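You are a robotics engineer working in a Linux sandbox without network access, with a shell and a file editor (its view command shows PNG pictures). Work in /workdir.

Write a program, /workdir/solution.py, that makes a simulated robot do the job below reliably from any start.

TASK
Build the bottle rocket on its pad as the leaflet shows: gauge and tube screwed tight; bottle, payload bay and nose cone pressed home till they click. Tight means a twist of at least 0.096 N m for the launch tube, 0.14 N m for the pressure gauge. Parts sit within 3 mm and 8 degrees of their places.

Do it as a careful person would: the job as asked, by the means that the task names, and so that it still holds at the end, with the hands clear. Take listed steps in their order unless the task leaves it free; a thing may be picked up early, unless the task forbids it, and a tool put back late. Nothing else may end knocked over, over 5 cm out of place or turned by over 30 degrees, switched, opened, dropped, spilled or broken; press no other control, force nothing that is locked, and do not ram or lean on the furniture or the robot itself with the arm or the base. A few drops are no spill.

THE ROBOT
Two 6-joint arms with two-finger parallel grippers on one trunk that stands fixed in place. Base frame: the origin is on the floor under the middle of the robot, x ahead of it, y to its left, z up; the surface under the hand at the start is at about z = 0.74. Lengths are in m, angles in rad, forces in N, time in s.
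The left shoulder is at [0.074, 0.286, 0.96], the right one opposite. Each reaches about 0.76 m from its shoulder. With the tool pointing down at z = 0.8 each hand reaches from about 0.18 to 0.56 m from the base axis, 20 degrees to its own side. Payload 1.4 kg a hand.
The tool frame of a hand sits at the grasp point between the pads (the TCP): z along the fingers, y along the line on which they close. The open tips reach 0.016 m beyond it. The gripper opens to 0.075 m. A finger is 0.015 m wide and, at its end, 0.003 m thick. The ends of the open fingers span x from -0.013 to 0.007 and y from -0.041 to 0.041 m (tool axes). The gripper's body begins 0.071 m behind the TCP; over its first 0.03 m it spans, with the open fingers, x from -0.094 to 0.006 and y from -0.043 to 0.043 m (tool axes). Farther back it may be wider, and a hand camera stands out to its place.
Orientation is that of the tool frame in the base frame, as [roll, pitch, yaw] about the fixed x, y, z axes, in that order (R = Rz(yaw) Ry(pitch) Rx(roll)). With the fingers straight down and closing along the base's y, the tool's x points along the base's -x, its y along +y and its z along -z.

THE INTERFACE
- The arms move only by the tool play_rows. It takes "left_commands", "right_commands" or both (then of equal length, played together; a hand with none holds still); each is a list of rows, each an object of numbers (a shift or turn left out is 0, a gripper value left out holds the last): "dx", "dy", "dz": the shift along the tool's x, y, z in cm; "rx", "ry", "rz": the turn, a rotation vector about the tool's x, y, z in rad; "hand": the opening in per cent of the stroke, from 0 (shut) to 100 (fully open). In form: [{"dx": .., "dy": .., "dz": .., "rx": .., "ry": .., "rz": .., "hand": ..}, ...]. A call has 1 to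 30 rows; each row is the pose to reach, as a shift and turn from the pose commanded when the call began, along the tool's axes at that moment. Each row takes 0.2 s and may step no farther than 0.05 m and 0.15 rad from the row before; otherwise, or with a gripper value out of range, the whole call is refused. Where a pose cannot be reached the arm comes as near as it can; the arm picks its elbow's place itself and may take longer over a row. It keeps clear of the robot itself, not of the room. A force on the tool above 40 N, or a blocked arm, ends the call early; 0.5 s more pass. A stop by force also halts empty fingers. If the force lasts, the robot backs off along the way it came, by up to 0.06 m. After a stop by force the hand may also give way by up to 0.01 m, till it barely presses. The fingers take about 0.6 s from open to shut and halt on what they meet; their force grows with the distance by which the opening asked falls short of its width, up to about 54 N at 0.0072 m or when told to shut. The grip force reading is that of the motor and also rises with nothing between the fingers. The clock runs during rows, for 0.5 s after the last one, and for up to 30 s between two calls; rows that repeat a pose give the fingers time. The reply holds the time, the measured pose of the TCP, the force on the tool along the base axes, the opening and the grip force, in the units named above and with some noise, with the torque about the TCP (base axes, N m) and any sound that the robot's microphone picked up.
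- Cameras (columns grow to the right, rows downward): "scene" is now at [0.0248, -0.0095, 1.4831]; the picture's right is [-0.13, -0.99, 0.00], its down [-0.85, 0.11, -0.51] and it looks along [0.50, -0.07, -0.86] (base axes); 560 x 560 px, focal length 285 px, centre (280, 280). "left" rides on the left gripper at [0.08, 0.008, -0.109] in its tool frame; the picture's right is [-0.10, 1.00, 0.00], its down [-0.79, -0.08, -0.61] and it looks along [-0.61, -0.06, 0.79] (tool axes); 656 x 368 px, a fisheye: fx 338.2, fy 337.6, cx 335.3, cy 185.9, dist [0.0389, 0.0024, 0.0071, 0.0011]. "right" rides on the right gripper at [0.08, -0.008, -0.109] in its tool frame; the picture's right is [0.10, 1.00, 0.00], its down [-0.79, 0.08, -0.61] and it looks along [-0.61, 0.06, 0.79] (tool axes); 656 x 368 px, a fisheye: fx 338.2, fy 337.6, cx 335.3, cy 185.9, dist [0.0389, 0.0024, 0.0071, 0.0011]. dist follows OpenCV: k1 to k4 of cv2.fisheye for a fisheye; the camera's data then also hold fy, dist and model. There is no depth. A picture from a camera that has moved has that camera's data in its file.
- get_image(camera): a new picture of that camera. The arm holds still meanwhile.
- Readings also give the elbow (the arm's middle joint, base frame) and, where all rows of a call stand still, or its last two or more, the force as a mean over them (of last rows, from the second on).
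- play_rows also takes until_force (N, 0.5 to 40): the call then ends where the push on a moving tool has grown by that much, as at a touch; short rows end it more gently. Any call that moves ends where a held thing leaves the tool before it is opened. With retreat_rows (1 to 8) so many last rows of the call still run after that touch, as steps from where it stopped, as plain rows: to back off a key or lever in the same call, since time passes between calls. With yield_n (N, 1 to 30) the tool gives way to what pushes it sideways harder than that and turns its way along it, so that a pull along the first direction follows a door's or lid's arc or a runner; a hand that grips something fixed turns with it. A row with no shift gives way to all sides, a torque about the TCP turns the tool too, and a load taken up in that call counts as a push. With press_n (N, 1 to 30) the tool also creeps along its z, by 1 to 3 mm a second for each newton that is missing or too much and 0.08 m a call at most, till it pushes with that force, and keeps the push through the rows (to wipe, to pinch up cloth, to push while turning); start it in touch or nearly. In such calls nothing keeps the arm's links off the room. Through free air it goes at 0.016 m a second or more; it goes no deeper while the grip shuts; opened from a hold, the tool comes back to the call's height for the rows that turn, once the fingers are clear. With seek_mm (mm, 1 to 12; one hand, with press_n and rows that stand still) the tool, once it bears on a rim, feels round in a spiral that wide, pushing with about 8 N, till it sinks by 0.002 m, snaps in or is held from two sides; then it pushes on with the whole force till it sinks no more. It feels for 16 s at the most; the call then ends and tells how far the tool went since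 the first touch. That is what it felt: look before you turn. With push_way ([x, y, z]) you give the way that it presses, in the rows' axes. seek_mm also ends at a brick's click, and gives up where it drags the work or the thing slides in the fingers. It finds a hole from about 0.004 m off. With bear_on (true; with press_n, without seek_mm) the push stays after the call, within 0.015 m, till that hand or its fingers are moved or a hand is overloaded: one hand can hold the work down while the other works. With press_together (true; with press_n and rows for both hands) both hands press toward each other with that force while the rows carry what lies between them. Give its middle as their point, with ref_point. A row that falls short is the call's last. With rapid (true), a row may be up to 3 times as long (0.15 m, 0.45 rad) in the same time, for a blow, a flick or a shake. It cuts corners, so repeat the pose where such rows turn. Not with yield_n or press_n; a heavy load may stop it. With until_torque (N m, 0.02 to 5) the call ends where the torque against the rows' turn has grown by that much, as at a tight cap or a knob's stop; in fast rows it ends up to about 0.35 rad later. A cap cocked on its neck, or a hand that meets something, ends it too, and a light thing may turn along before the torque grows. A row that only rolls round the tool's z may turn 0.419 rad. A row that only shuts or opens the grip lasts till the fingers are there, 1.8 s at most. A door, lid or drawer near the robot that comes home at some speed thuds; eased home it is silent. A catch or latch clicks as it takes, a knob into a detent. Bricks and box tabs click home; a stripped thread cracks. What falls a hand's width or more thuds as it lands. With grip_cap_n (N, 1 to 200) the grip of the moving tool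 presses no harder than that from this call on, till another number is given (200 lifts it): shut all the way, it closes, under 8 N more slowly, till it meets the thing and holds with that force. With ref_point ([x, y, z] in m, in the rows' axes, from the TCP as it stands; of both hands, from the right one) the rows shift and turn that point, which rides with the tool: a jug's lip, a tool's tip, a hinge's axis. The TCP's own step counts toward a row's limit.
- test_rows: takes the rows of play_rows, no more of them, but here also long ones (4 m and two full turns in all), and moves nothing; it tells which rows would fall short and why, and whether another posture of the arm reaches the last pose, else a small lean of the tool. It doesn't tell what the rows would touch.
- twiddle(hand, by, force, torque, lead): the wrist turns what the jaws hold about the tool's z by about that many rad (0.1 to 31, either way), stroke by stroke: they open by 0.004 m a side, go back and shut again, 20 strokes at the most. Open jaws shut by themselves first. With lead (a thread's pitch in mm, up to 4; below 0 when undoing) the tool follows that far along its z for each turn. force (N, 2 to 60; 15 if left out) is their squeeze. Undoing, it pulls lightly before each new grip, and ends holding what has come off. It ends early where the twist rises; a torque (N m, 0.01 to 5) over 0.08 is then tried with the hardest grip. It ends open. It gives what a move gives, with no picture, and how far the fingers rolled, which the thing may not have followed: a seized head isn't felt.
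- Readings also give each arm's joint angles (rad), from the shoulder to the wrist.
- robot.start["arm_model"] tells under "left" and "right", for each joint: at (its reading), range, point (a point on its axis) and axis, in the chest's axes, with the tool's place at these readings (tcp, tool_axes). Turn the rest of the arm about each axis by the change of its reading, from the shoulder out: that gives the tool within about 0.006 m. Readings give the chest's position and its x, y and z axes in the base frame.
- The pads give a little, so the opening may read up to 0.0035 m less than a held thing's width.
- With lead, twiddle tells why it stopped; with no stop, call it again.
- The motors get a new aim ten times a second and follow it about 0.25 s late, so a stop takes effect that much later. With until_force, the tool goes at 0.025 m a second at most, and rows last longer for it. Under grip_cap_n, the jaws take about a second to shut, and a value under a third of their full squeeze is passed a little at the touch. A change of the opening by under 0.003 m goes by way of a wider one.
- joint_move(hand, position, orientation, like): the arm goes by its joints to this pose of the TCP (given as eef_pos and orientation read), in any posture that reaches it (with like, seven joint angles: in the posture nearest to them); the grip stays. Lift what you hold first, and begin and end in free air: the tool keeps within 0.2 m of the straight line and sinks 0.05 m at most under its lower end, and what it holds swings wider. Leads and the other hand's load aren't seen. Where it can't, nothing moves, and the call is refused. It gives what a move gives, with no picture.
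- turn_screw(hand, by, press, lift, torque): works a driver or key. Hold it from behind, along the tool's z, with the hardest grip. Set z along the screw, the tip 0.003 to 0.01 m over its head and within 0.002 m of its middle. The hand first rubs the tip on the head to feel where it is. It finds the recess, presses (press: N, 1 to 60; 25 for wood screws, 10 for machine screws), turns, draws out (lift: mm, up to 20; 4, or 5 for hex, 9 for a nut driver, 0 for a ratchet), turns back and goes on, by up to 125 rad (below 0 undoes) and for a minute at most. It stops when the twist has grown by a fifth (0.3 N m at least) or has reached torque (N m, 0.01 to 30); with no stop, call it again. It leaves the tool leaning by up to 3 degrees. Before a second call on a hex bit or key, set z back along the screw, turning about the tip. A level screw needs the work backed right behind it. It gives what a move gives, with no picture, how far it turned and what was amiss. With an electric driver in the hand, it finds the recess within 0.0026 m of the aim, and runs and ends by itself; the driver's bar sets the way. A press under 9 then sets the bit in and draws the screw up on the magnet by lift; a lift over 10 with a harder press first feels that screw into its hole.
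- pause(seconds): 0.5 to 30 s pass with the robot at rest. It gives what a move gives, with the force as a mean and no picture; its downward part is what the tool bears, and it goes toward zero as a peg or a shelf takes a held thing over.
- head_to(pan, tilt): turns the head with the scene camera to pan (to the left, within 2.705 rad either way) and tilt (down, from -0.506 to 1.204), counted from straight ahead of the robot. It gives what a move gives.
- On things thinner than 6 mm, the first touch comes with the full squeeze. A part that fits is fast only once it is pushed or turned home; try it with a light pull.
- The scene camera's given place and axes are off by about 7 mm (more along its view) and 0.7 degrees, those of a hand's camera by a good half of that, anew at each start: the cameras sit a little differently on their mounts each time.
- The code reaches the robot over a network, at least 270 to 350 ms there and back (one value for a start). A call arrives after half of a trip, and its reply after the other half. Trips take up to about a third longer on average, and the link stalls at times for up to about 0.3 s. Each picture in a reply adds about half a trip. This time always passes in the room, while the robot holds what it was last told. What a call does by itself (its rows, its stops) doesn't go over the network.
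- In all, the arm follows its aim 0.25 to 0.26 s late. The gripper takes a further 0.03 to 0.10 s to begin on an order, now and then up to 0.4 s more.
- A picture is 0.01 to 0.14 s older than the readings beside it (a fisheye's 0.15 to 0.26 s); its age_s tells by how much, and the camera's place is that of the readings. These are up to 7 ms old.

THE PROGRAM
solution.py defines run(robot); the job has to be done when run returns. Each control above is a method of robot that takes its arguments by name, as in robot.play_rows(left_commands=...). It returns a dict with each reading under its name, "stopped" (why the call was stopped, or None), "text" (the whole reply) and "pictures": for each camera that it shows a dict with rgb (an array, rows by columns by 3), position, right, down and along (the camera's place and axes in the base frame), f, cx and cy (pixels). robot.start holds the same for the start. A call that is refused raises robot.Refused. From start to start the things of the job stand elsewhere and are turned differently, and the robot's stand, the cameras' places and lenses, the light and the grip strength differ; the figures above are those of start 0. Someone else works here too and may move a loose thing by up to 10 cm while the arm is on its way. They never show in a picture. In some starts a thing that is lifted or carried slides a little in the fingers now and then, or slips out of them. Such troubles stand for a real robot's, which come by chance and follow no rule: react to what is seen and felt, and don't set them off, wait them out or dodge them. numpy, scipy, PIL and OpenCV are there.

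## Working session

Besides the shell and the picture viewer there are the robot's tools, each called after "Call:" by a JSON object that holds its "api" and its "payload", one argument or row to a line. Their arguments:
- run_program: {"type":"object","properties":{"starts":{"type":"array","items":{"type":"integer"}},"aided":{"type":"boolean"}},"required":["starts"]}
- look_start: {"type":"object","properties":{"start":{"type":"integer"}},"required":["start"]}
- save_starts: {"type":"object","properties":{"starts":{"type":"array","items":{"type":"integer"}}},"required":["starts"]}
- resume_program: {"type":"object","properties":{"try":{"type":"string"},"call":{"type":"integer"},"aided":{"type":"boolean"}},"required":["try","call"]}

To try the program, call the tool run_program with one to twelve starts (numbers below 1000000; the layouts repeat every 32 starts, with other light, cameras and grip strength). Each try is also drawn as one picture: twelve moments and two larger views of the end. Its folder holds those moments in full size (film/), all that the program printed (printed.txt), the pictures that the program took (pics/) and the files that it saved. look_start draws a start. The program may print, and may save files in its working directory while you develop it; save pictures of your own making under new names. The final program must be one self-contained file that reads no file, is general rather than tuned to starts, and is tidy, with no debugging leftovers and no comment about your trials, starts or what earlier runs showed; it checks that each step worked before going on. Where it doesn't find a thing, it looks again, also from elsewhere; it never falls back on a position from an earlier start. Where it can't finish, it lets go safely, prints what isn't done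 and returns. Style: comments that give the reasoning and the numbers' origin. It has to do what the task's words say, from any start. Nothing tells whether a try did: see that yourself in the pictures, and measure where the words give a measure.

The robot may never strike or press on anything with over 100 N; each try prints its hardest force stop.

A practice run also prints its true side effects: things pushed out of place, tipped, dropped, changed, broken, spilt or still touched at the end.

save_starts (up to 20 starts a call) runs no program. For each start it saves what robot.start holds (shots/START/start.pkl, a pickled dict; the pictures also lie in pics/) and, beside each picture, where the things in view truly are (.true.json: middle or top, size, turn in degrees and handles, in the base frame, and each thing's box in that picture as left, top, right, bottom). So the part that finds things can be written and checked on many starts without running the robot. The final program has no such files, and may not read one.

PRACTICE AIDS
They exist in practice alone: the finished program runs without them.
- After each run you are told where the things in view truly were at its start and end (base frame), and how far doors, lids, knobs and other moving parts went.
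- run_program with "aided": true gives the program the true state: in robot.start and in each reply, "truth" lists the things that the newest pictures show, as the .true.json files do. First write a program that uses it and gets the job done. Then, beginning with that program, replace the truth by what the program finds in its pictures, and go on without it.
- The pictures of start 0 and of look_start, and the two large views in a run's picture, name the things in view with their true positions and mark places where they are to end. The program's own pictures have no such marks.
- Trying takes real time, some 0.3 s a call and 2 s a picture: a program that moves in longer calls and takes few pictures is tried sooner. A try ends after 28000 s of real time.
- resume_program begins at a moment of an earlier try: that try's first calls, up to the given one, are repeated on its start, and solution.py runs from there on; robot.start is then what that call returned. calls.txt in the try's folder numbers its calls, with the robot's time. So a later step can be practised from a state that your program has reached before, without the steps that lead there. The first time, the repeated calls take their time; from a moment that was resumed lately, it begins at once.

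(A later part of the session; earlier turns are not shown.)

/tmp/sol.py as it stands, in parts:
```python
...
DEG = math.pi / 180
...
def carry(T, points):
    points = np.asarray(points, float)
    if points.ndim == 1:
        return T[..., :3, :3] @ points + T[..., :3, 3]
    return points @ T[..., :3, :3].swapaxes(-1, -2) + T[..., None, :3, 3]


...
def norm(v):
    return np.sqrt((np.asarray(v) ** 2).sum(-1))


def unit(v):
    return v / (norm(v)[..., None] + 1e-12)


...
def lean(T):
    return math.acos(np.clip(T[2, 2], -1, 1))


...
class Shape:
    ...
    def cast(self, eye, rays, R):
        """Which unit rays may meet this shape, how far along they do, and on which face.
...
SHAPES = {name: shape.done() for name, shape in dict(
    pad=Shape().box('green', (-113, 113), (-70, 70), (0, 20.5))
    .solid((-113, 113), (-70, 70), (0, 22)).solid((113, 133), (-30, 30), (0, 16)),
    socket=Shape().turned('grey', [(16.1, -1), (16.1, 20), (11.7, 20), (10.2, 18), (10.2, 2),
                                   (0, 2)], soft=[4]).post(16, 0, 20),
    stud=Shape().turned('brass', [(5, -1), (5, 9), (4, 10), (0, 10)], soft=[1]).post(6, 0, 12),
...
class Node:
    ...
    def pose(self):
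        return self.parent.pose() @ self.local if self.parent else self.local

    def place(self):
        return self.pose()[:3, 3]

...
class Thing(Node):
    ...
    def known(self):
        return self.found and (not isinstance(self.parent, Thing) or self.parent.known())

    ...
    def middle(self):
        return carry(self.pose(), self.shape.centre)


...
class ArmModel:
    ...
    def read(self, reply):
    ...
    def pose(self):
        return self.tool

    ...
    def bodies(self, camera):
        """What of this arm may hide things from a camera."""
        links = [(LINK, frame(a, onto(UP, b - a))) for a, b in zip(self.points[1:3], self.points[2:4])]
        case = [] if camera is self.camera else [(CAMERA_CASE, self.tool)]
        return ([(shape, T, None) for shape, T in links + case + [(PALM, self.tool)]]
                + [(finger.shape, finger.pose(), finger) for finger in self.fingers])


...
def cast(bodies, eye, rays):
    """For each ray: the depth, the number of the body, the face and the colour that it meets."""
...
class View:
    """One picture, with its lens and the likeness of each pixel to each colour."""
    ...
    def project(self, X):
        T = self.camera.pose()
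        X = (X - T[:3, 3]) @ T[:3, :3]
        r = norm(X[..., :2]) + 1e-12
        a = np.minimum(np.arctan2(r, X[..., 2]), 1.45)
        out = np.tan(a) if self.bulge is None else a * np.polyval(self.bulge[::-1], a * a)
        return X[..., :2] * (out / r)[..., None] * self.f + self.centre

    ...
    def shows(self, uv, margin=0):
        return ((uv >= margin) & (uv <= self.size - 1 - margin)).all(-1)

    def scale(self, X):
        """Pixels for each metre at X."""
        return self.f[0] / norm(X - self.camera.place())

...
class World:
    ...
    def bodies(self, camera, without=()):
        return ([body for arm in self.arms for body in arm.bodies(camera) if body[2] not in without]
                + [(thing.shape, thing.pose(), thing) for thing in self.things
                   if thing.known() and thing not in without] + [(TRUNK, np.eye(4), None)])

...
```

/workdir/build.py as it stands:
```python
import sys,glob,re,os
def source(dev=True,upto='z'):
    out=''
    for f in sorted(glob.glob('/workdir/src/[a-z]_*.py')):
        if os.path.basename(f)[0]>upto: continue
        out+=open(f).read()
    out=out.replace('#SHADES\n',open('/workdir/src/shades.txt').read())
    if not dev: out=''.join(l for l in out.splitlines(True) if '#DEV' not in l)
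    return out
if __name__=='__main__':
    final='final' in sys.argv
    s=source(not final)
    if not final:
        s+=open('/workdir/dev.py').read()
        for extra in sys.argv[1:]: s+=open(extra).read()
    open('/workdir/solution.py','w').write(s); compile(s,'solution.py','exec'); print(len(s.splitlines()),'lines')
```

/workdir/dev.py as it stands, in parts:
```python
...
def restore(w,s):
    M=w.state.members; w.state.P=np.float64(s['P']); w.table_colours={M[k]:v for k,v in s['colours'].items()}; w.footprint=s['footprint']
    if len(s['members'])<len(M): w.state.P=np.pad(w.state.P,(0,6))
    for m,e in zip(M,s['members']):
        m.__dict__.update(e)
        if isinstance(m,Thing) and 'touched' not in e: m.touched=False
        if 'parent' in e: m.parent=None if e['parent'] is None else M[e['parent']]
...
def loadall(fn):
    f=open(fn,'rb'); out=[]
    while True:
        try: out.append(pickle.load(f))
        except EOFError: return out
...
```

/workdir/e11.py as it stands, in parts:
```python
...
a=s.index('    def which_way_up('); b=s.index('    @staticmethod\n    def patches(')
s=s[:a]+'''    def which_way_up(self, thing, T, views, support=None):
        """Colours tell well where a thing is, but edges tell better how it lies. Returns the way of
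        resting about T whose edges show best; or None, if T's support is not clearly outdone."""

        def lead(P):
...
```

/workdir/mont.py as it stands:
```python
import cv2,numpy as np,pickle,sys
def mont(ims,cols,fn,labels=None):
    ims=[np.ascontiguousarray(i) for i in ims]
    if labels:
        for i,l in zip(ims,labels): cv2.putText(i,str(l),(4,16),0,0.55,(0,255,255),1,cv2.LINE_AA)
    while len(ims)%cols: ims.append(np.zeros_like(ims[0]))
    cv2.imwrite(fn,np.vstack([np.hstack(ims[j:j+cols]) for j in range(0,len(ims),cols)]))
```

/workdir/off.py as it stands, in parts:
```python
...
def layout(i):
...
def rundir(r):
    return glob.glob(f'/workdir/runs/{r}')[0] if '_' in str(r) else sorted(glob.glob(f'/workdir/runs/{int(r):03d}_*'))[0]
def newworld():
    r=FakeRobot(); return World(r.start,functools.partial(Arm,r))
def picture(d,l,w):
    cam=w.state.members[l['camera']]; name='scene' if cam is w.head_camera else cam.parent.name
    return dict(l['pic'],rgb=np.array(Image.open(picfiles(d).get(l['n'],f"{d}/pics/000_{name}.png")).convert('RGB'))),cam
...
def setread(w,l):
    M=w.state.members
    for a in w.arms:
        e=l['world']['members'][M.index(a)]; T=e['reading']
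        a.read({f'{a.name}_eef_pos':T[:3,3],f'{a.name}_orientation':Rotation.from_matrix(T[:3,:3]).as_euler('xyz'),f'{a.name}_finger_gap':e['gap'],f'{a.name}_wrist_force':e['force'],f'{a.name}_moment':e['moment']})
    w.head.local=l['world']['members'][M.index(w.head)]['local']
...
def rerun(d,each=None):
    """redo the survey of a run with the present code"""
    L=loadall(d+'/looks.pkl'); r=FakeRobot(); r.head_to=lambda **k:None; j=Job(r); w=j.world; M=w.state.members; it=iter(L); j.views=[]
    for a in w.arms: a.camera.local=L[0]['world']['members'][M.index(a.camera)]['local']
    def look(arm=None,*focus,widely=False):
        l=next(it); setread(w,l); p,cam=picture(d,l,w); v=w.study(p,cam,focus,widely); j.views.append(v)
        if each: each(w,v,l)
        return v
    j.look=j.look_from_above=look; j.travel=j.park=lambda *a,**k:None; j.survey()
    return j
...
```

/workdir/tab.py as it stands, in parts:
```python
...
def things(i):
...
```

Call:
{"api": "run_program", "payload": {
  "starts": [1000,1001,1002,1003,1004,1005,1006,1007,1008,1009,1010,1011],
  "aided": true
}}

```text
start 1000: the program ran to its end; ended at 49 s after 29 calls; force stops 0; side effects: none; picture: runs/033_start1000/film.png
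truly, at the start (base frame, m): launch pad middle [0.373, -0.061, 0.761], turned -178.0 degrees; neck seal middle [0.397, 0.122, 0.744], turned -142.0 degrees; release collar middle [0.52, 0.331, 0.763], turned -20.0 degrees; fin can middle [0.267, 0.237, 0.771], turned -24.0 degrees; rocket fin middle [0.337, -0.202, 0.778], turned -101.0 degrees; rocket fin middle [0.379, -0.21, 0.778], turned -101.0 degrees; rocket fin middle [0.42, -0.218, 0.778], turned -101.0 degrees; rocket fin middle [0.461, -0.225, 0.778], turned -101.0 degrees; ballast weight middle [0.331, -0.371, 0.749], turned -124.0 degrees; rolled parachute middle [0.265, -0.239, 0.757], turned 115.0 degrees; launch tube middle [0.502, 0.139, 0.793], turned -89.0 degrees; rocket bottle middle [0.638, 0.117, 0.809], turned -136.0 degrees; payload bay middle [0.597, -0.264, 0.756], turned -172.0 degrees; nose cone middle [0.434, -0.399, 0.786], turned 64.0 degrees; pressure gauge middle [0.291, 0.099, 0.754], turned -70.0 degrees; fin holder middle [0.4, -0.211, 0.747], turned -101.0 degrees
truly, at the end (base frame, m): launch pad middle [0.373, -0.061, 0.761], turned -178.0 degrees; neck seal middle [0.397, 0.122, 0.744], turned -142.0 degrees; release collar middle [0.52, 0.331, 0.763], turned -20.0 degrees; fin can middle [0.267, 0.237, 0.771], turned -24.0 degrees; rocket fin middle [0.337, -0.202, 0.778], turned -101.0 degrees; rocket fin middle [0.379, -0.21, 0.778], turned -101.0 degrees; rocket fin middle [0.42, -0.218, 0.778], turned -101.0 degrees; rocket fin middle [0.461, -0.225, 0.778], turned -101.0 degrees; ballast weight middle [0.331, -0.371, 0.749], turned -124.0 degrees; rolled parachute middle [0.265, -0.239, 0.757], turned 115.0 degrees; launch tube middle [0.502, 0.139, 0.793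], turned -89.0 degrees; rocket bottle middle [0.638, 0.117, 0.809], turned -136.0 degrees; payload bay middle [0.597, -0.264, 0.756], turned -172.0 degrees; nose cone middle [0.434, -0.399, 0.786], turned 64.0 degrees; pressure gauge middle [0.291, 0.099, 0.754], turned -70.0 degrees; fin holder middle [0.4, -0.211, 0.747], turned -101.0 degrees
 | cpu 19 real 2 min

start 1001: the program ran to its end; ended at 49 s after 29 calls; force stops 0; side effects: none; picture: runs/033_start1001/film.png
truly, at the start (base frame, m): launch pad middle [0.563, 0.011, 0.761], turned 11.0 degrees; neck seal middle [0.383, 0.072, 0.744], turned -26.0 degrees; release collar middle [0.518, 0.206, 0.763], turned 52.0 degrees; fin can middle [0.41, 0.257, 0.771], turned -174.0 degrees; rocket fin middle [0.379, -0.229, 0.778], turned -101.0 degrees; rocket fin middle [0.42, -0.238, 0.778], turned -101.0 degrees; rocket fin middle [0.461, -0.246, 0.778], turned -101.0 degrees; rocket fin middle [0.503, -0.254, 0.778], turned -101.0 degrees; ballast weight middle [0.572, -0.404, 0.749], turned -3.0 degrees; rolled parachute middle [0.573, -0.272, 0.757], turned -68.0 degrees; launch tube middle [0.656, 0.234, 0.793], turned -112.0 degrees; rocket bottle middle [0.509, 0.347, 0.809], turned -3.0 degrees; payload bay middle [0.485, -0.386, 0.756], turned 160.0 degrees; nose cone middle [0.581, -0.19, 0.786], turned 89.0 degrees; pressure gauge middle [0.42, 0.15, 0.754], turned -94.0 degrees; fin holder middle [0.441, -0.239, 0.747], turned -101.0 degrees
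truly, at the end (base frame, m): launch pad middle [0.563, 0.011, 0.761], turned 11.0 degrees; neck seal middle [0.383, 0.072, 0.744], turned -26.0 degrees; release collar middle [0.518, 0.206, 0.763], turned 52.0 degrees; fin can middle [0.41, 0.257, 0.771], turned -174.0 degrees; rocket fin middle [0.379, -0.229, 0.778], turned -101.0 degrees; rocket fin middle [0.42, -0.238, 0.778], turned -101.0 degrees; rocket fin middle [0.461, -0.246, 0.778], turned -101.0 degrees; rocket fin middle [0.503, -0.254, 0.778], turned -101.0 degrees; ballast weight middle [0.572, -0.404, 0.749], turned -3.0 degrees; rolled parachute middle [0.573, -0.272, 0.757], turned -68.0 degrees; launch tube middle [0.656, 0.234, 0.793], turned -112.0 degrees; rocket bottle middle [0.509, 0.347, 0.809], turned -3.0 degrees; payload bay middle [0.485, -0.386, 0.756], turned 160.0 degrees; nose cone middle [0.581, -0.19, 0.786], turned 89.0 degrees; pressure gauge middle [0.42, 0.15, 0.754], turned -94.0 degrees; fin holder middle [0.441, -0.239, 0.747], turned -101.0 degrees
 | cpu 19 real 2 min

start 1002: the program ran to its end; ended at 49 s after 29 calls; force stops 0; side effects: none; picture: runs/033_start1002/film.png
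truly, at the start (base frame, m): launch pad middle [0.321, 0.035, 0.761], turned 177.0 degrees; neck seal middle [0.326, 0.208, 0.744], turned -159.0 degrees; release collar middle [0.543, 0.139, 0.763], turned -1.0 degrees; fin can middle [0.288, 0.318, 0.771], turned 149.0 degrees; rocket fin middle [0.306, -0.181, 0.778], turned -69.0 degrees; rocket fin middle [0.345, -0.166, 0.778], turned -69.0 degrees; rocket fin middle [0.385, -0.151, 0.778], turned -69.0 degrees; rocket fin middle [0.424, -0.137, 0.778], turned -69.0 degrees; ballast weight middle [0.317, -0.385, 0.749], turned 111.0 degrees; rolled parachute middle [0.322, -0.292, 0.757], turned 165.0 degrees; launch tube middle [0.498, 0.306, 0.793], turned -95.0 degrees; rocket bottle middle [0.424, 0.176, 0.809], turned 134.0 degrees; payload bay middle [0.534, 0.026, 0.756], turned -171.0 degrees; nose cone middle [0.535, -0.118, 0.786], turned 145.0 degrees; pressure gauge middle [0.41, 0.288, 0.754], turned 101.0 degrees; fin holder middle [0.364, -0.156, 0.747], turned -69.0 degrees
truly, at the end (base frame, m): launch pad middle [0.321, 0.035, 0.761], turned 177.0 degrees; neck seal middle [0.326, 0.208, 0.744], turned -159.0 degrees; release collar middle [0.543, 0.139, 0.763], turned -1.0 degrees; fin can middle [0.288, 0.318, 0.771], turned 149.0 degrees; rocket fin middle [0.306, -0.181, 0.778], turned -69.0 degrees; rocket fin middle [0.345, -0.166, 0.778], turned -69.0 degrees; rocket fin middle [0.385, -0.151, 0.778], turned -69.0 degrees; rocket fin middle [0.424, -0.137, 0.778], turned -69.0 degrees; ballast weight middle [0.317, -0.385, 0.749], turned 111.0 degrees; rolled parachute middle [0.322, -0.292, 0.757], turned 165.0 degrees; launch tube middle [0.498, 0.306, 0.793], turned -95.0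 degrees; rocket bottle middle [0.424, 0.176, 0.809], turned 134.0 degrees; payload bay middle [0.534, 0.026, 0.756], turned -171.0 degrees; nose cone middle [0.535, -0.118, 0.786], turned 145.0 degrees; pressure gauge middle [0.41, 0.288, 0.754], turned 101.0 degrees; fin holder middle [0.364, -0.156, 0.747], turned -69.0 degrees
 | cpu 19 real 2 min

start 1003: the program ran to its end; ended at 50 s after 29 calls; force stops 0; side effects: none; picture: runs/033_start1003/film.png
truly, at the start (base frame, m): launch pad middle [0.473, 0.004, 0.761], turned -34.0 degrees; neck seal middle [0.399, 0.216, 0.744], turned -139.0 degrees; release collar middle [0.57, 0.407, 0.763], turned -49.0 degrees; fin can middle [0.412, 0.414, 0.771], turned 104.0 degrees; rocket fin middle [0.488, -0.195, 0.778], turned -114.0 degrees; rocket fin middle [0.526, -0.212, 0.778], turned -114.0 degrees; rocket fin middle [0.564, -0.229, 0.778], turned -114.0 degrees; rocket fin middle [0.603, -0.246, 0.778], turned -114.0 degrees; ballast weight middle [0.707, -0.101, 0.749], turned 168.0 degrees; rolled parachute middle [0.39, -0.297, 0.757], turned -173.0 degrees; launch tube middle [0.648, 0.184, 0.793], turned -90.0 degrees; rocket bottle middle [0.509, 0.197, 0.809], turned -156.0 degrees; payload bay middle [0.698, -0.005, 0.756], turned 104.0 degrees; nose cone middle [0.698, -0.401, 0.786], turned 25.0 degrees; pressure gauge middle [0.556, 0.321, 0.754], turned -107.0 degrees; fin holder middle [0.546, -0.218, 0.747], turned -114.0 degrees
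truly, at the end (base frame, m): launch pad middle [0.473, 0.004, 0.761], turned -34.0 degrees; neck seal middle [0.399, 0.216, 0.744], turned -139.0 degrees; release collar middle [0.57, 0.407, 0.763], turned -49.0 degrees; fin can middle [0.412, 0.414, 0.771], turned 104.0 degrees; rocket fin middle [0.488, -0.195, 0.778], turned -114.0 degrees; rocket fin middle [0.526, -0.212, 0.778], turned -114.0 degrees; rocket fin middle [0.564, -0.229, 0.778], turned -114.0 degrees; rocket fin middle [0.603, -0.246, 0.778], turned -114.0 degrees; ballast weight middle [0.707, -0.101, 0.749], turned 168.0 degrees; rolled parachute middle [0.39, -0.297, 0.757], turned -173.0 degrees; launch tube middle [0.648, 0.184, 0.793], turned -90.0 degrees; rocket bottle middle [0.509, 0.197, 0.809], turned -156.0 degrees; payload bay middle [0.698, -0.005, 0.756], turned 104.0 degrees; nose cone middle [0.698, -0.401, 0.786], turned 25.0 degrees; pressure gauge middle [0.556, 0.321, 0.754], turned -107.0 degrees; fin holder middle [0.546, -0.218, 0.747], turned -114.0 degrees
 | cpu 18 real 2 min

start 1004: the program ran to its end; ended at 49 s after 29 calls; force stops 0; side effects: none; picture: runs/033_start1004/film.png
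truly, at the start (base frame, m): launch pad middle [0.35, 0.087, 0.761], turned -90.0 degrees; neck seal middle [0.228, 0.058, 0.744], turned -54.0 degrees; release collar middle [0.275, 0.282, 0.763], turned 8.0 degrees; fin can middle [0.452, 0.478, 0.771], turned 1.0 degrees; rocket fin middle [0.252, -0.102, 0.778], turned -90.0 degrees; rocket fin middle [0.294, -0.102, 0.778], turned -90.0 degrees; rocket fin middle [0.336, -0.102, 0.778], turned -90.0 degrees; rocket fin middle [0.378, -0.102, 0.778], turned -90.0 degrees; ballast weight middle [0.468, -0.146, 0.749], turned -136.0 degrees; rolled parachute middle [0.28, -0.203, 0.757], turned -144.0 degrees; launch tube middle [0.431, 0.27, 0.793], turned -96.0 degrees; rocket bottle middle [0.485, 0.129, 0.809], turned -59.0 degrees; payload bay middle [0.35, -0.333, 0.756], turned 101.0 degrees; nose cone middle [0.479, 0.003, 0.786], turned -63.0 degrees; pressure gauge middle [0.528, 0.326, 0.754], turned 101.0 degrees; fin holder middle [0.315, -0.1, 0.747], turned -90.0 degrees
truly, at the end (base frame, m): launch pad middle [0.35, 0.087, 0.761], turned -90.0 degrees; neck seal middle [0.228, 0.058, 0.744], turned -54.0 degrees; release collar middle [0.275, 0.282, 0.763], turned 8.0 degrees; fin can middle [0.452, 0.478, 0.771], turned 1.0 degrees; rocket fin middle [0.252, -0.102, 0.778], turned -90.0 degrees; rocket fin middle [0.294, -0.102, 0.778], turned -90.0 degrees; rocket fin middle [0.336, -0.102, 0.778], turned -90.0 degrees; rocket fin middle [0.378, -0.102, 0.778], turned -90.0 degrees; ballast weight middle [0.468, -0.146, 0.749], turned -136.0 degrees; rolled parachute middle [0.28, -0.203, 0.757], turned -144.0 degrees; launch tube middle [0.431, 0.27, 0.793], turned -96.0 degrees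; rocket bottle middle [0.485, 0.129, 0.809], turned -59.0 degrees; payload bay middle [0.35, -0.333, 0.756], turned 101.0 degrees; nose cone middle [0.479, 0.003, 0.786], turned -63.0 degrees; pressure gauge middle [0.528, 0.326, 0.754], turned 101.0 degrees; fin holder middle [0.315, -0.1, 0.747], turned -90.0 degrees
 | cpu 20 real 2 min

start 1005: the program ran to its end; ended at 49 s after 29 calls; force stops 0; side effects: none; picture: runs/033_start1005/film.png
truly, at the start (base frame, m): launch pad middle [0.427, -0.102, 0.761], turned -84.0 degrees; neck seal middle [0.345, 0.108, 0.744], turned -78.0 degrees; release collar middle [0.594, -0.079, 0.763], turned -160.0 degrees; fin can middle [0.425, 0.195, 0.771], turned -73.0 degrees; rocket fin middle [0.377, -0.302, 0.778], turned -86.0 degrees; rocket fin middle [0.419, -0.299, 0.778], turned -86.0 degrees; rocket fin middle [0.461, -0.296, 0.778], turned -86.0 degrees; rocket fin middle [0.502, -0.294, 0.778], turned -86.0 degrees; ballast weight middle [0.619, -0.492, 0.749], turned -24.0 degrees; rolled parachute middle [0.573, -0.274, 0.757], turned 31.0 degrees; launch tube middle [0.578, 0.027, 0.793], turned -82.0 degrees; rocket bottle middle [0.439, 0.085, 0.809], turned -142.0 degrees; payload bay middle [0.615, -0.402, 0.756], turned -113.0 degrees; nose cone middle [0.399, -0.467, 0.786], turned -24.0 degrees; pressure gauge middle [0.284, -0.208, 0.754], turned 96.0 degrees; fin holder middle [0.439, -0.295, 0.747], turned -86.0 degrees
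truly, at the end (base frame, m): launch pad middle [0.427, -0.102, 0.761], turned -84.0 degrees; neck seal middle [0.345, 0.108, 0.744], turned -78.0 degrees; release collar middle [0.594, -0.079, 0.763], turned -160.0 degrees; fin can middle [0.425, 0.195, 0.771], turned -73.0 degrees; rocket fin middle [0.377, -0.302, 0.778], turned -86.0 degrees; rocket fin middle [0.419, -0.299, 0.778], turned -86.0 degrees; rocket fin middle [0.461, -0.296, 0.778], turned -86.0 degrees; rocket fin middle [0.502, -0.294, 0.778], turned -86.0 degrees; ballast weight middle [0.619, -0.492, 0.749], turned -24.0 degrees; rolled parachute middle [0.573, -0.274, 0.757], turned 31.0 degrees; launch tube middle [0.578, 0.027, 0.793], turned -82.0 degrees; rocket bottle middle [0.439, 0.085, 0.809], turned -142.0 degrees; payload bay middle [0.615, -0.402, 0.756], turned -113.0 degrees; nose cone middle [0.399, -0.467, 0.786], turned -24.0 degrees; pressure gauge middle [0.284, -0.208, 0.754], turned 96.0 degrees; fin holder middle [0.439, -0.295, 0.747], turned -86.0 degrees
 | cpu 19 real 2 min

start 1006: the program ran to its end; ended at 52 s after 29 calls; force stops 0; side effects: none; picture: runs/033_start1006/film.png
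truly, at the start (base frame, m): launch pad middle [0.516, -0.093, 0.761], turned -84.0 degrees; neck seal middle [0.679, -0.14, 0.744], turned -179.0 degrees; release collar middle [0.372, -0.143, 0.763], turned 160.0 degrees; fin can middle [0.389, 0.215, 0.771], turned -66.0 degrees; rocket fin middle [0.462, -0.323, 0.778], turned -96.0 degrees; rocket fin middle [0.504, -0.327, 0.778], turned -96.0 degrees; rocket fin middle [0.546, -0.332, 0.778], turned -96.0 degrees; rocket fin middle [0.587, -0.336, 0.778], turned -96.0 degrees; ballast weight middle [0.405, -0.514, 0.749], turned 160.0 degrees; rolled parachute middle [0.355, -0.291, 0.757], turned -68.0 degrees; launch tube middle [0.741, 0.075, 0.793], turned -100.0 degrees; rocket bottle middle [0.55, 0.16, 0.809], turned -160.0 degrees; payload bay middle [0.683, -0.342, 0.756], turned 1.0 degrees; nose cone middle [0.537, -0.466, 0.786], turned -37.0 degrees; pressure gauge middle [0.38, 0.055, 0.754], turned -174.0 degrees; fin holder middle [0.525, -0.327, 0.747], turned -96.0 degrees
truly, at the end (base frame, m): launch pad middle [0.516, -0.093, 0.761], turned -84.0 degrees; neck seal middle [0.679, -0.14, 0.744], turned -179.0 degrees; release collar middle [0.372, -0.143, 0.763], turned 160.0 degrees; fin can middle [0.389, 0.215, 0.771], turned -66.0 degrees; rocket fin middle [0.462, -0.323, 0.778], turned -96.0 degrees; rocket fin middle [0.504, -0.327, 0.778], turned -96.0 degrees; rocket fin middle [0.546, -0.332, 0.778], turned -96.0 degrees; rocket fin middle [0.587, -0.336, 0.778], turned -96.0 degrees; ballast weight middle [0.405, -0.514, 0.749], turned 160.0 degrees; rolled parachute middle [0.355, -0.291, 0.757], turned -68.0 degrees; launch tube middle [0.741, 0.075, 0.793], turned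 -100.0 degrees; rocket bottle middle [0.55, 0.16, 0.809], turned -160.0 degrees; payload bay middle [0.683, -0.342, 0.756], turned 1.0 degrees; nose cone middle [0.537, -0.466, 0.786], turned -37.0 degrees; pressure gauge middle [0.38, 0.055, 0.754], turned -174.0 degrees; fin holder middle [0.525, -0.327, 0.747], turned -96.0 degrees
 | cpu 18 real 2 min

start 1007: the program ran to its end; ended at 48 s after 29 calls; force stops 0; side effects: none; picture: runs/033_start1007/film.png
truly, at the start (base frame, m): launch pad middle [0.485, -0.114, 0.761], turned -92.0 degrees; neck seal middle [0.638, -0.129, 0.744], turned -2.0 degrees; release collar middle [0.447, 0.1, 0.763], turned -106.0 degrees; fin can middle [0.449, 0.211, 0.771], turned -143.0 degrees; rocket fin middle [0.356, -0.313, 0.778], turned -87.0 degrees; rocket fin middle [0.398, -0.311, 0.778], turned -87.0 degrees; rocket fin middle [0.44, -0.309, 0.778], turned -87.0 degrees; rocket fin middle [0.482, -0.307, 0.778], turned -87.0 degrees; ballast weight middle [0.352, -0.162, 0.749], turned -138.0 degrees; rolled parachute middle [0.649, -0.247, 0.757], turned 174.0 degrees; launch tube middle [0.71, 0.076, 0.793], turned -109.0 degrees; rocket bottle middle [0.718, 0.308, 0.809], turned 174.0 degrees; payload bay middle [0.646, -0.331, 0.756], turned 30.0 degrees; nose cone middle [0.497, -0.412, 0.786], turned -126.0 degrees; pressure gauge middle [0.552, 0.111, 0.754], turned -176.0 degrees; fin holder middle [0.419, -0.308, 0.747], turned -87.0 degrees
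truly, at the end (base frame, m): launch pad middle [0.485, -0.114, 0.761], turned -92.0 degrees; neck seal middle [0.638, -0.129, 0.744], turned -2.0 degrees; release collar middle [0.447, 0.1, 0.763], turned -106.0 degrees; fin can middle [0.449, 0.211, 0.771], turned -143.0 degrees; rocket fin middle [0.356, -0.313, 0.778], turned -87.0 degrees; rocket fin middle [0.398, -0.311, 0.778], turned -87.0 degrees; rocket fin middle [0.44, -0.309, 0.778], turned -87.0 degrees; rocket fin middle [0.482, -0.307, 0.778], turned -87.0 degrees; ballast weight middle [0.352, -0.162, 0.749], turned -138.0 degrees; launch tube middle [0.71, 0.076, 0.793], turned -109.0 degrees; rocket bottle middle [0.718, 0.308, 0.809], turned 174.0 degrees; payload bay middle [0.646, -0.331, 0.756], turned 30.0 degrees; nose cone middle [0.497, -0.412, 0.786], turned -126.0 degrees; pressure gauge middle [0.552, 0.111, 0.754], turned -176.0 degrees; fin holder middle [0.419, -0.308, 0.747], turned -87.0 degrees
 | cpu 18 real 2 min

start 1008: the program ran to its end; ended at 49 s after 29 calls; force stops 0; side effects: none; picture: runs/033_start1008/film.png
truly, at the start (base frame, m): launch pad middle [0.391, 0.042, 0.761], turned 38.0 degrees; neck seal middle [0.413, 0.376, 0.744], turned -14.0 degrees; release collar middle [0.285, 0.233, 0.763], turned -84.0 degrees; fin can middle [0.309, 0.469, 0.771], turned 115.0 degrees; rocket fin middle [0.41, -0.168, 0.778], turned -100.0 degrees; rocket fin middle [0.452, -0.175, 0.778], turned -100.0 degrees; rocket fin middle [0.493, -0.183, 0.778], turned -100.0 degrees; rocket fin middle [0.534, -0.19, 0.778], turned -100.0 degrees; ballast weight middle [0.358, -0.383, 0.749], turned -175.0 degrees; rolled parachute middle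 [0.244, -0.126, 0.757], turned -8.0 degrees; launch tube middle [0.589, 0.172, 0.793], turned -85.0 degrees; rocket bottle middle [0.481, 0.268, 0.809], turned 65.0 degrees; payload bay middle [0.63, 0.074, 0.756], turned -61.0 degrees; nose cone middle [0.249, -0.196, 0.786], turned 82.0 degrees; pressure gauge middle [0.253, 0.313, 0.754], turned -38.0 degrees; bottle holder middle [0.585, 0.222, 0.751], turned -85.0 degrees
truly, at the end (base frame, m): launch pad middle [0.391, 0.042, 0.761], turned 38.0 degrees; neck seal middle [0.413, 0.376, 0.744], turned -14.0 degrees; release collar middle [0.285, 0.233, 0.763], turned -84.0 degrees; fin can middle [0.309, 0.469, 0.771], turned 115.0 degrees; rocket fin middle [0.41, -0.168, 0.778], turned -100.0 degrees; rocket fin middle [0.452, -0.175, 0.778], turned -100.0 degrees; rocket fin middle [0.493, -0.183, 0.778], turned -100.0 degrees; rocket fin middle [0.534, -0.19, 0.778], turned -100.0 degrees; ballast weight middle [0.358, -0.383, 0.749], turned -175.0 degrees; rolled parachute middle [0.244, -0.126, 0.757], turned -8.0 degrees; launch tube middle [0.589, 0.172, 0.793], turned -85.0 degrees; rocket bottle middle [0.481, 0.268, 0.809], turned 65.0 degrees; payload bay middle [0.63, 0.074, 0.756], turned -61.0 degrees; nose cone middle [0.249, -0.196, 0.786], turned 82.0 degrees; pressure gauge middle [0.253, 0.313, 0.754], turned -38.0 degrees; fin holder middle [0.473, -0.176, 0.747], turned -100.0 degrees
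 | cpu 19 real 2 min

start 1009: the program ran to its end; ended at 49 s after 29 calls; force stops 0; side effects: none; picture: runs/033_start1009/film.png
truly, at the start (base frame, m): launch pad middle [0.455, -0.037, 0.761], turned 174.0 degrees; neck seal middle [0.717, -0.012, 0.744], turned -165.0 degrees; release collar middle [0.381, 0.212, 0.763], turned -141.0 degrees; fin can middle [0.453, 0.361, 0.771], turned 79.0 degrees; rocket fin middle [0.454, -0.248, 0.778], turned -80.0 degrees; rocket fin middle [0.495, -0.241, 0.778], turned -80.0 degrees; rocket fin middle [0.537, -0.234, 0.778], turned -80.0 degrees; rocket fin middle [0.578, -0.227, 0.778], turned -80.0 degrees; ballast weight middle [0.581, -0.44, 0.749], turned -59.0 degrees; rolled parachute middle [0.58, -0.348, 0.757], turned -106.0 degrees; launch tube middle [0.648, 0.246, 0.793], turned -109.0 degrees; rocket bottle middle [0.731, 0.089, 0.809], turned 93.0 degrees; payload bay middle [0.671, -0.092, 0.756], turned 94.0 degrees; nose cone middle [0.409, -0.418, 0.786], turned -54.0 degrees; pressure gauge middle [0.504, 0.174, 0.754], turned -33.0 degrees; fin holder middle [0.515, -0.235, 0.747], turned -80.0 degrees
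truly, at the end (base frame, m): launch pad middle [0.455, -0.037, 0.761], turned 174.0 degrees; neck seal middle [0.717, -0.012, 0.744], turned -165.0 degrees; release collar middle [0.381, 0.212, 0.763], turned -141.0 degrees; fin can middle [0.453, 0.361, 0.771], turned 79.0 degrees; rocket fin middle [0.454, -0.248, 0.778], turned -80.0 degrees; rocket fin middle [0.495, -0.241, 0.778], turned -80.0 degrees; rocket fin middle [0.537, -0.234, 0.778], turned -80.0 degrees; rocket fin middle [0.578, -0.227, 0.778], turned -80.0 degrees; ballast weight middle [0.581, -0.44, 0.749], turned -59.0 degrees; rolled parachute middle [0.58, -0.348, 0.757], turned -106.0 degrees; launch tube middle [0.648, 0.246, 0.793], turned -109.0 degrees; rocket bottle middle [0.731, 0.089, 0.809], turned 93.0 degrees; payload bay middle [0.671, -0.092, 0.756], turned 94.0 degrees; nose cone middle [0.409, -0.418, 0.786], turned -54.0 degrees; pressure gauge middle [0.504, 0.174, 0.754], turned -33.0 degrees; fin holder middle [0.515, -0.235, 0.747], turned -80.0 degrees
 | cpu 19 real 2 min

start 1010: the program ran to its end; ended at 51 s after 29 calls; force stops 0; side effects: none; picture: runs/033_start1010/film.png
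truly, at the start (base frame, m): launch pad middle [0.443, 0.054, 0.761], turned 12.0 degrees; neck seal middle [0.432, 0.187, 0.744], turned -4.0 degrees; release collar middle [0.331, 0.258, 0.763], turned 161.0 degrees; fin can middle [0.227, 0.141, 0.771], turned 176.0 degrees; rocket fin middle [0.31, -0.164, 0.778], turned -74.0 degrees; rocket fin middle [0.351, -0.152, 0.778], turned -74.0 degrees; rocket fin middle [0.391, -0.141, 0.778], turned -74.0 degrees; rocket fin middle [0.432, -0.129, 0.778], turned -74.0 degrees; ballast weight middle [0.254, -0.249, 0.749], turned 15.0 degrees; rolled parachute middle [0.503, -0.073, 0.757], turned -3.0 degrees; launch tube middle [0.511, 0.292, 0.793], turned -82.0 degrees; rocket bottle middle [0.549, 0.383, 0.809], turned -115.0 degrees; payload bay middle [0.221, 0.015, 0.756], turned 155.0 degrees; nose cone middle [0.375, -0.26, 0.786], turned -81.0 degrees; pressure gauge middle [0.344, 0.434, 0.754], turned 38.0 degrees; fin holder middle [0.37, -0.144, 0.747], turned -74.0 degrees
truly, at the end (base frame, m): launch pad middle [0.443, 0.054, 0.761], turned 12.0 degrees; neck seal middle [0.432, 0.187, 0.744], turned -4.0 degrees; release collar middle [0.331, 0.258, 0.763], turned 161.0 degrees; fin can middle [0.227, 0.141, 0.771], turned 176.0 degrees; rocket fin middle [0.31, -0.164, 0.778], turned -74.0 degrees; rocket fin middle [0.351, -0.152, 0.778], turned -74.0 degrees; rocket fin middle [0.391, -0.141, 0.778], turned -74.0 degrees; rocket fin middle [0.432, -0.129, 0.778], turned -74.0 degrees; ballast weight middle [0.254, -0.249, 0.749], turned 15.0 degrees; rolled parachute middle [0.503, -0.073, 0.757], turned -3.0 degrees; launch tube middle [0.511, 0.292, 0.793], turned -82.0 degrees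; rocket bottle middle [0.549, 0.383, 0.809], turned -115.0 degrees; payload bay middle [0.221, 0.015, 0.756], turned 155.0 degrees; nose cone middle [0.375, -0.26, 0.786], turned -81.0 degrees; pressure gauge middle [0.344, 0.434, 0.754], turned 38.0 degrees; fin holder middle [0.37, -0.144, 0.747], turned -74.0 degrees
 | cpu 19 real 2 min

start 1011: the program ran to its end; ended at 51 s after 29 calls; force stops 0; side effects: none; picture: runs/033_start1011/film.png
truly, at the start (base frame, m): launch pad middle [0.371, 0.032, 0.761], turned -91.0 degrees; neck seal middle [0.27, 0.413, 0.744], turned 105.0 degrees; release collar middle [0.273, 0.224, 0.763], turned 59.0 degrees; fin can middle [0.365, 0.336, 0.771], turned -158.0 degrees; rocket fin middle [0.269, -0.205, 0.778], turned -76.0 degrees; rocket fin middle [0.31, -0.195, 0.778], turned -76.0 degrees; rocket fin middle [0.351, -0.186, 0.778], turned -76.0 degrees; rocket fin middle [0.391, -0.176, 0.778], turned -76.0 degrees; ballast weight middle [0.28, -0.294, 0.749], turned -103.0 degrees; rolled parachute middle [0.262, -0.005, 0.757], turned -150.0 degrees; launch tube middle [0.579, 0.195, 0.793], turned -66.0 degrees; rocket bottle middle [0.478, 0.406, 0.766], turned 42.0 degrees; payload bay middle [0.546, -0.046, 0.756], turned -40.0 degrees; nose cone middle [0.415, -0.314, 0.786], turned -137.0 degrees; pressure gauge middle [0.256, 0.076, 0.754], turned -39.0 degrees; fin holder middle [0.33, -0.188, 0.747], turned -76.0 degrees
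truly, at the end (base frame, m): launch pad middle [0.371, 0.032, 0.761], turned -91.0 degrees; neck seal middle [0.27, 0.413, 0.744], turned 105.0 degrees; release collar middle [0.273, 0.224, 0.763], turned 59.0 degrees; fin can middle [0.365, 0.336, 0.771], turned -158.0 degrees; rocket fin middle [0.269, -0.205, 0.778], turned -76.0 degrees; rocket fin middle [0.31, -0.195, 0.778], turned -76.0 degrees; rocket fin middle [0.351, -0.186, 0.778], turned -76.0 degrees; rocket fin middle [0.391, -0.176, 0.778], turned -76.0 degrees; ballast weight middle [0.28, -0.294, 0.749], turned -103.0 degrees; rolled parachute middle [0.262, -0.005, 0.757], turned -150.0 degrees; launch tube middle [0.579, 0.195, 0.793], turned -66.0 degrees; rocket bottle middle [0.478, 0.406, 0.766], turned 42.0 degrees; payload bay middle [0.546, -0.046, 0.756], turned -40.0 degrees; nose cone middle [0.415, -0.314, 0.786], turned -137.0 degrees; pressure gauge middle [0.256, 0.076, 0.754], turned -39.0 degrees; fin holder middle [0.33, -0.188, 0.747], turned -76.0 degrees
 | cpu 19 real 2 min
```

```bash
cd /workdir && cat tab.py | head -30; cat sheet.py; export OMP_NUM_THREADS=1 OPENBLAS_NUM_THREADS=1; python3 - <<'EOF'
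import tab
for i in range(32):
    T=tab.things(i)
    for k,t in T.items():
        if k!='fins' and t.get('tilt',0)>5: print(i,k,t['centre'],t['tilt'])
EOF
python3 - <<'EOF'
import cv2,glob,numpy as np
ims=[]
for d in sorted(glob.glob('/workdir/runs/033_*')):
    f=sorted(glob.glob(d+'/pics/*scene.png'))[-1]
    im=cv2.imread(f)[90:430,40:520]; im=cv2.resize(im,(400,283)); cv2.putText(im,d[-4:],(5,20),0,.6,(0,0,255),2); ims.append(im)
cv2.imwrite('/workdir/v/a.png',np.vstack([np.hstack(ims[k:k+4]) for k in range(0,12,4)]))
EOF
```

```text
import json,pickle,numpy as np
def things(i):
    out={}
    for c in ['scene','right','left']:
        d=json.load(open(f'shots/{i}/pics/000_{c}.true.json'))
        fins=[]
        for t in d['things']:
            if t['name']=='rocket fin': fins.append(t)
            else: out[t['name']]=t
        if len(fins)>len(out.get('fins',[])): out['fins']=fins
    return out
if __name__=='__main__':
  names=['launch pad','pressure gauge','launch tube','neck seal','release collar','fin can','fin holder','rocket bottle','payload bay','ballast weight','rolled parachute','nose cone']
  print(names)
  alln=set()
  for i in range(32):
    T=things(i); alln|=set(T)
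    s=f'{i:2d} '
    for n in names:
        if n in T:
            t=T[n]; s+=f"{t['centre'][0]*100:3.0f},{t['centre'][1]*100:3.0f}"+(f"/{t['yaw']:4.0f}" if n in('launch pad','fin holder','launch tube') else '')+' |'
        else: s+='   --   |'
    print(s, T['launch pad']['foot_top_z'], [f['yaw'] for f in T.get('fins',[])][:1])
  print(alln)
  for i in range(32):
    s=pickle.load(open(f'shots/{i}/start.pkl','rb'))
    print(i,s['left_eef_pos'],s['left_orientation'],s['right_eef_pos'],s['right_orientation'],s['chest position'],s['head pan, tilt'],s['pictures']['scene']['f'],s['pictures']['left']['f'],s['pictures']['right']['f'])
# raw pictures side by side: sheet.py RUN n1,n2.. [cols]
exec(open('/workdir/off.py').read())
d=rundir(sys.argv[1]); P=picfiles(d); cols=int(sys.argv[3]) if len(sys.argv)>3 else 3; ims=[]
ns=sorted(P)[:13] if sys.argv[2]=='s' else map(int,sys.argv[2].split(','))
for n in ns:
    im=cv2.resize(cv2.imread(P[n]),(656,368)); cv2.putText(im,str(n),(5,20),0,.7,(0,255,0),2); ims.append(im)
ims+=[ims[0]*0]*(-len(ims)%cols); im=np.vstack([np.hstack(ims[k:k+cols]) for k in range(0,len(ims),cols)])
cv2.imwrite('v/a.png',cv2.resize(im,None,fx=min(1,1600/im.shape[1]),fy=min(1,1600/im.shape[1]),interpolation=cv2.INTER_AREA))
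19 rocket bottle [0.478, 0.406, 0.766] 90
```

View /workdir/v/a.png

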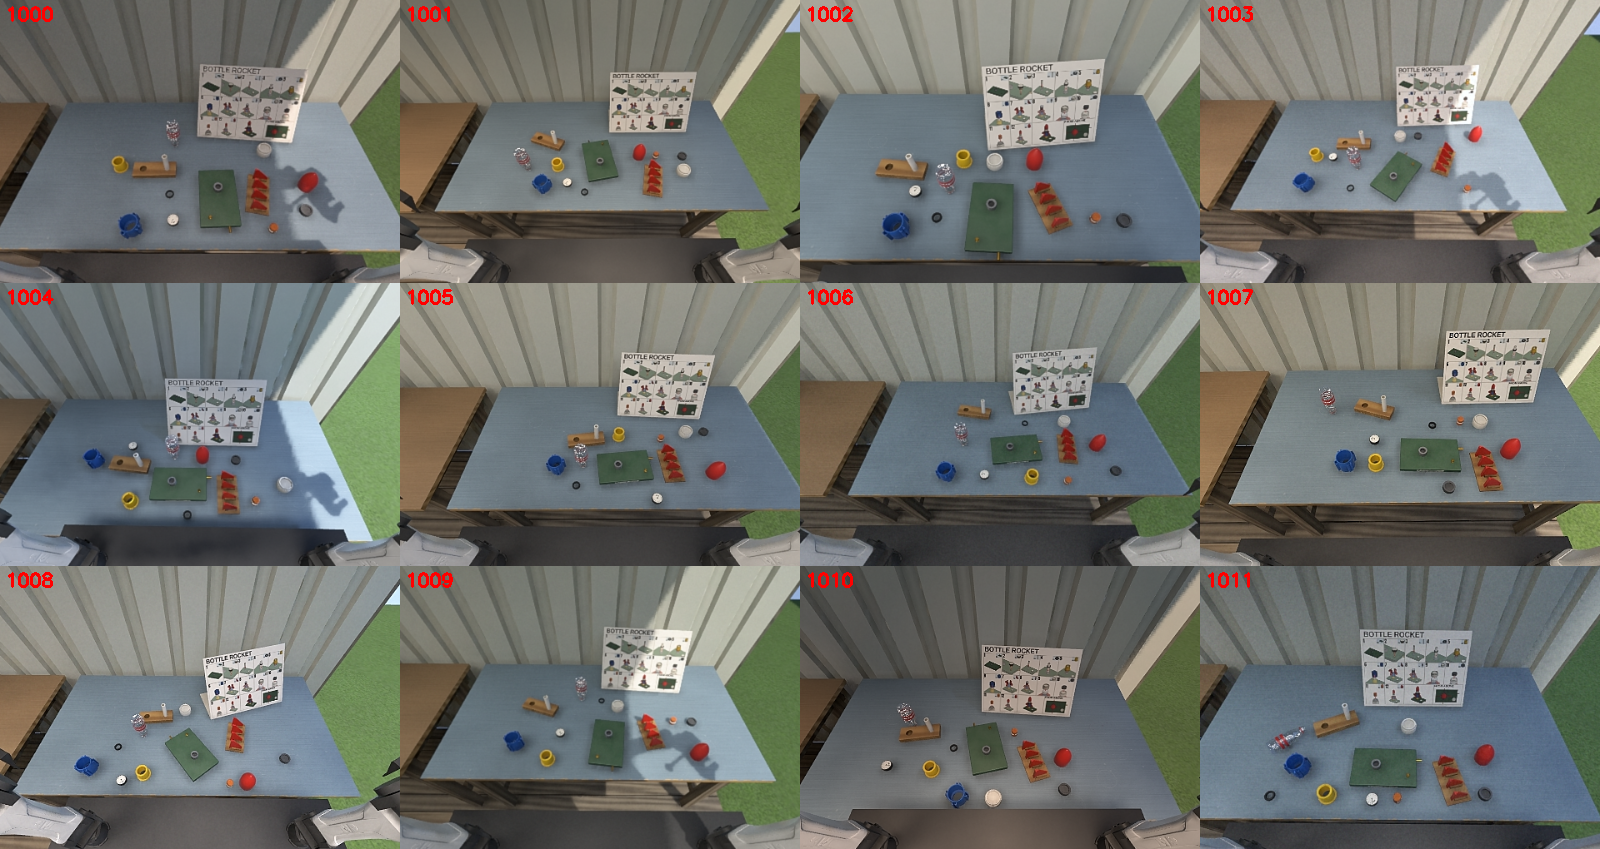

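```bash
cd /workdir && export OMP_NUM_THREADS=1 OPENBLAS_NUM_THREADS=1; cat > sv3.py <<'EOF'
# redo surveys; list wrong or missing things, and the weakest margins
exec(open('/workdir/off.py').read())
from multiprocessing import Pool
def one(d):
    i=int(d.split('start')[1]); t=time.process_time()
    try: j=rerun(d)
    except Exception as e:
        import traceback; return d,traceback.format_exc()[-300:],{}
    w=j.world; L=layout(i); s=''; M={}
    for k,T in L.items():
        if k=='tube': continue
        th=w.parts[k]; tc=carry(T,th.shape.centre)
        if k=='bottle' and i%32==19: tc=np.array([.478,.406,.766])
        e=norm((th.middle()-tc)[:2])*1e3 if th.known() else np.nan
        if not e<12 or (lean(th.pose())>.3)!=(k=='bottle' and i%32==19): s+=f" {k} {e:.0f} lean {lean(th.pose())/DEG:.0f} {j.polls.get(k)};"
        P=j.polls.get(k) or []
        good=[p[0] for p in P if norm(np.array(p[1])-T[:2,3])<.03]; bad=[p[0] for p in P if norm(np.array(p[1])-T[:2,3])>=.03]
        M[k]=(max(good,default=-1),max(bad,default=-1))
    if not w.parts['leaflet'].found: s+=' no leaflet'
    return d,s+(f' cpu {time.process_time()-t:.0f}' if s else ''),M
ds=[d for p in sys.argv[1:] for d in sorted(glob.glob(f'/workdir/runs/{p}*'))]
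with Pool(2) as P: R=P.map(one,ds,1)
for d,s,M in R:
    if s: print(d[14:],s)
for k in R[0][2]:
    g=sorted((M[k][0],d.split('start')[1]) for d,s,M in R if k in M)[:4]; b=sorted(((M[k][1],d.split('start')[1]) for d,s,M in R if k in M),reverse=True)[:3]
    print(k,' '.join(f'{a}@{n}' for a,n in g),'| rivals',' '.join(f'{a}@{n}' for a,n in b))
EOF
time python3 sv3.py 033 032
```

```text
033_start1003  ballast nan lean 0 [(0.07, [0.26, -0.27]), (0.04, [0.27, -0.46]), (0.01, [0.27, 0.14]), (-0.04, [0.27, -0.05]), (-0.02, [0.28, -0.37]), (0.01, [0.28, 0.36])]; gauge 444 lean 0 [(0.46, [0.7, -0.11]), (0.36, [0.7, -0.09]), (0.38, [0.56, 0.32]), (-0.2, [0.26, -0.55]), (-0.04, [0.28, 0.48]), (-0.01, [0.29, -0.01])]; no leaflet cpu 16
033_start1004  can 12 lean 0 [(0.96, [0.46, 0.47])]; cpu 18
033_start1006  no leaflet cpu 17
033_start1007  ballast nan lean 0 [(0.08, [0.5, 0.63]), (0.03, [0.27, 0.07]), (0.01, [0.57, 0.12]), (0.05, [0.28, 0.11]), (0.14, [0.34, 0.62]), (0.12, [0.29, -0.37])]; gauge 336 lean 0 [(0.51, [0.56, 0.11]), (0.43, [0.36, -0.15]), (0.62, [0.35, -0.17]), (-0.03, [0.29, -0.01]), (-0.07, [0.41, 0.61])]; cpu 17
033_start1008  ballast 207 lean 0 [(0.19, [0.19, -0.26]), (0.15, [0.19, 0.26]), (0.06, [0.19, -0.41]), (0.09, [0.18, 0.13]), (0.1, [0.19, -0.2]), (0.04, [0.18, 0.08])]; gauge 697 lean 0 [(0.57, [0.37, -0.37]), (0.33, [0.26, 0.32]), (0.34, [0.36, -0.36]), (0.28, [0.37, -0.36]), (-0.01, [0.18, 0.41]), (-0.05, [0.18, 0.11])]; cpu 18
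033_start1010  bottle 12 lean 0 [(0.71, [0.55, 0.39]), (-0.35, [0.62, -0.24])]; cpu 17
033_start1011  bottle nan lean 0 [(0.09, [0.48, 0.42]), (-0.04, [0.43, 0.39]), (-0.32, [0.66, -0.2])]; cpu 17
032_start33  bottle 13 lean 0 [(0.69, [0.6, 0.39]), (-0.3, [0.62, -0.2])]; cpu 17
032_start34  bay 275 lean 0 [(0.28, [0.28, 0.06]), (0.19, [0.17, -0.32]), (0.35, [0.18, 0.32]), (0.23, [0.18, 0.03]), (0.24, [0.18, -0.07]), (0.16, [0.2, 0.15])]; cpu 17
032_start37  collar 12 lean 0 [(0.84, [0.72, 0.18])]; bay 12 lean 0 [(0.83, [0.61, -0.36]), (0.19, [0.27, 0.56]), (0.19, [0.18, -0.32]), (0.12, [0.26, -0.52]), (0.27, [0.21, -0.33]), (0.18, [0.27, 0.24])]; nose 12 lean 0 [(0.94, [0.65, -0.25])]; cpu 17
032_start44  can 13 lean 0 [(0.93, [0.46, 0.48])]; ballast nan lean 0 [(-0.15, [0.18, -0.17]), (-0.05, [0.18, -0.12]), (0.03, [0.55, 0.34]), (0.0, [0.44, 0.01]), (-0.23, [0.44, -0.01])]; gauge 468 lean 0 [(0.55, [0.54, 0.33]), (0.56, [0.47, -0.15]), (0.42, [0.48, -0.13]), (-0.23, [0.24, 0.03]), (0.04, [0.23, 0.05])]; stand 12 lean 0 [(0.9, [0.45, 0.32])]; cpu 17
pad 0.84@1005 0.87@38 0.88@1000 0.89@1002 | rivals -1@44 -1@42 -1@39
seal 0.58@1011 0.63@42 0.65@1000 0.65@1001 | rivals 0.44@1006 0.39@1001 0.38@1005
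collar 0.84@1003 0.84@37 0.88@32 0.89@42 | rivals -1@44 -1@42 -1@39
can 0.92@1000 0.93@1002 0.93@1010 0.93@42 | rivals -1@44 -1@42 -1@39
ballast -1@1003 -1@1007 -1@1008 -1@44 | rivals 0.25@38 0.19@1008 0.16@1005
chute 0.47@1003 0.49@33 0.6@37 0.62@1009 | rivals 0.04@1011 -0.31@1005 -0.33@1001
bottle 0.09@1011 0.59@1004 0.59@38 0.61@1009 | rivals 0.05@1006 0.01@1003 -0.04@1011
bay 0.28@34 0.57@1010 0.65@1004 0.69@1003 | rivals 0.46@1003 0.44@1006 0.43@1010
nose 0.92@1003 0.92@44 0.94@1000 0.94@1011 | rivals -1@44 -1@42 -1@39
gauge 0.33@1008 0.38@1003 0.51@1007 0.55@1004 | rivals 0.63@1010 0.62@1007 0.6@42
rack 0.82@1001 0.82@44 0.83@1004 0.83@1005 | rivals -1@44 -1@42 -1@39
stand 0.74@1008 0.78@34 0.79@1003 0.79@1006 | rivals -1@44 -1@42 -1@39
real	2m54.214s
user	5m40.691s
sys	0m1.527s
```

```bash
cd /workdir && export OMP_NUM_THREADS=1 OPENBLAS_NUM_THREADS=1; cat > crops.py <<'EOF'
# crops of true things in the survey views: crops.py kinds runs
exec(open('/workdir/off.py').read())
rows=[]
for r in sys.argv[2].split(','):
    d=rundir(r); i=int(d.split('start')[1]); L=layout(i); looks=loadall(d+'/looks.pkl')[:13]; row=[]
    for k in sys.argv[1].split(','):
        X=carry(L[k],SHAPES[k].centre); C=[]
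        for l in looks:
            w=newworld() if not C and l is looks[0] else w; restore(w,looks[-1]['world']); setread(w,l); p,cam=picture(d,l,w); v=View(p,cam,None); uv=v.project(X); s=v.scale(X)
            if v.shows(uv,s*.03) and cast([b for a in w.arms for b in a.bodies(cam)],cam.place(),unit(X-cam.place())[None])[0][0]>1:
                h=s*.042; M=np.float32([[50/h,0,50-uv[0]*50/h],[0,50/h,50-uv[1]*50/h]]); C.append((s,cv2.warpAffine(p['rgb'][...,::-1],M,(100,100),flags=cv2.INTER_CUBIC)))
        C=[c for s,c in sorted(C,key=lambda c:-c[0])]; C=C[:4]+C[-1:]; row+=C+[np.zeros((100,100,3),np.uint8)]*(5-len(C))
    row=np.hstack(row); cv2.putText(row,str(i),(2,12),0,.45,(0,0,255),1); rows.append(row)
cv2.imwrite('v/a.png',np.vstack(rows))
EOF
python3 crops.py gauge,ballast,bay 033_start1003,033_start1007,033_start1008,033_start1010,033_start1004,033_start1000,032_start44,032_start34,032_start42
```

```text
(no output)
```

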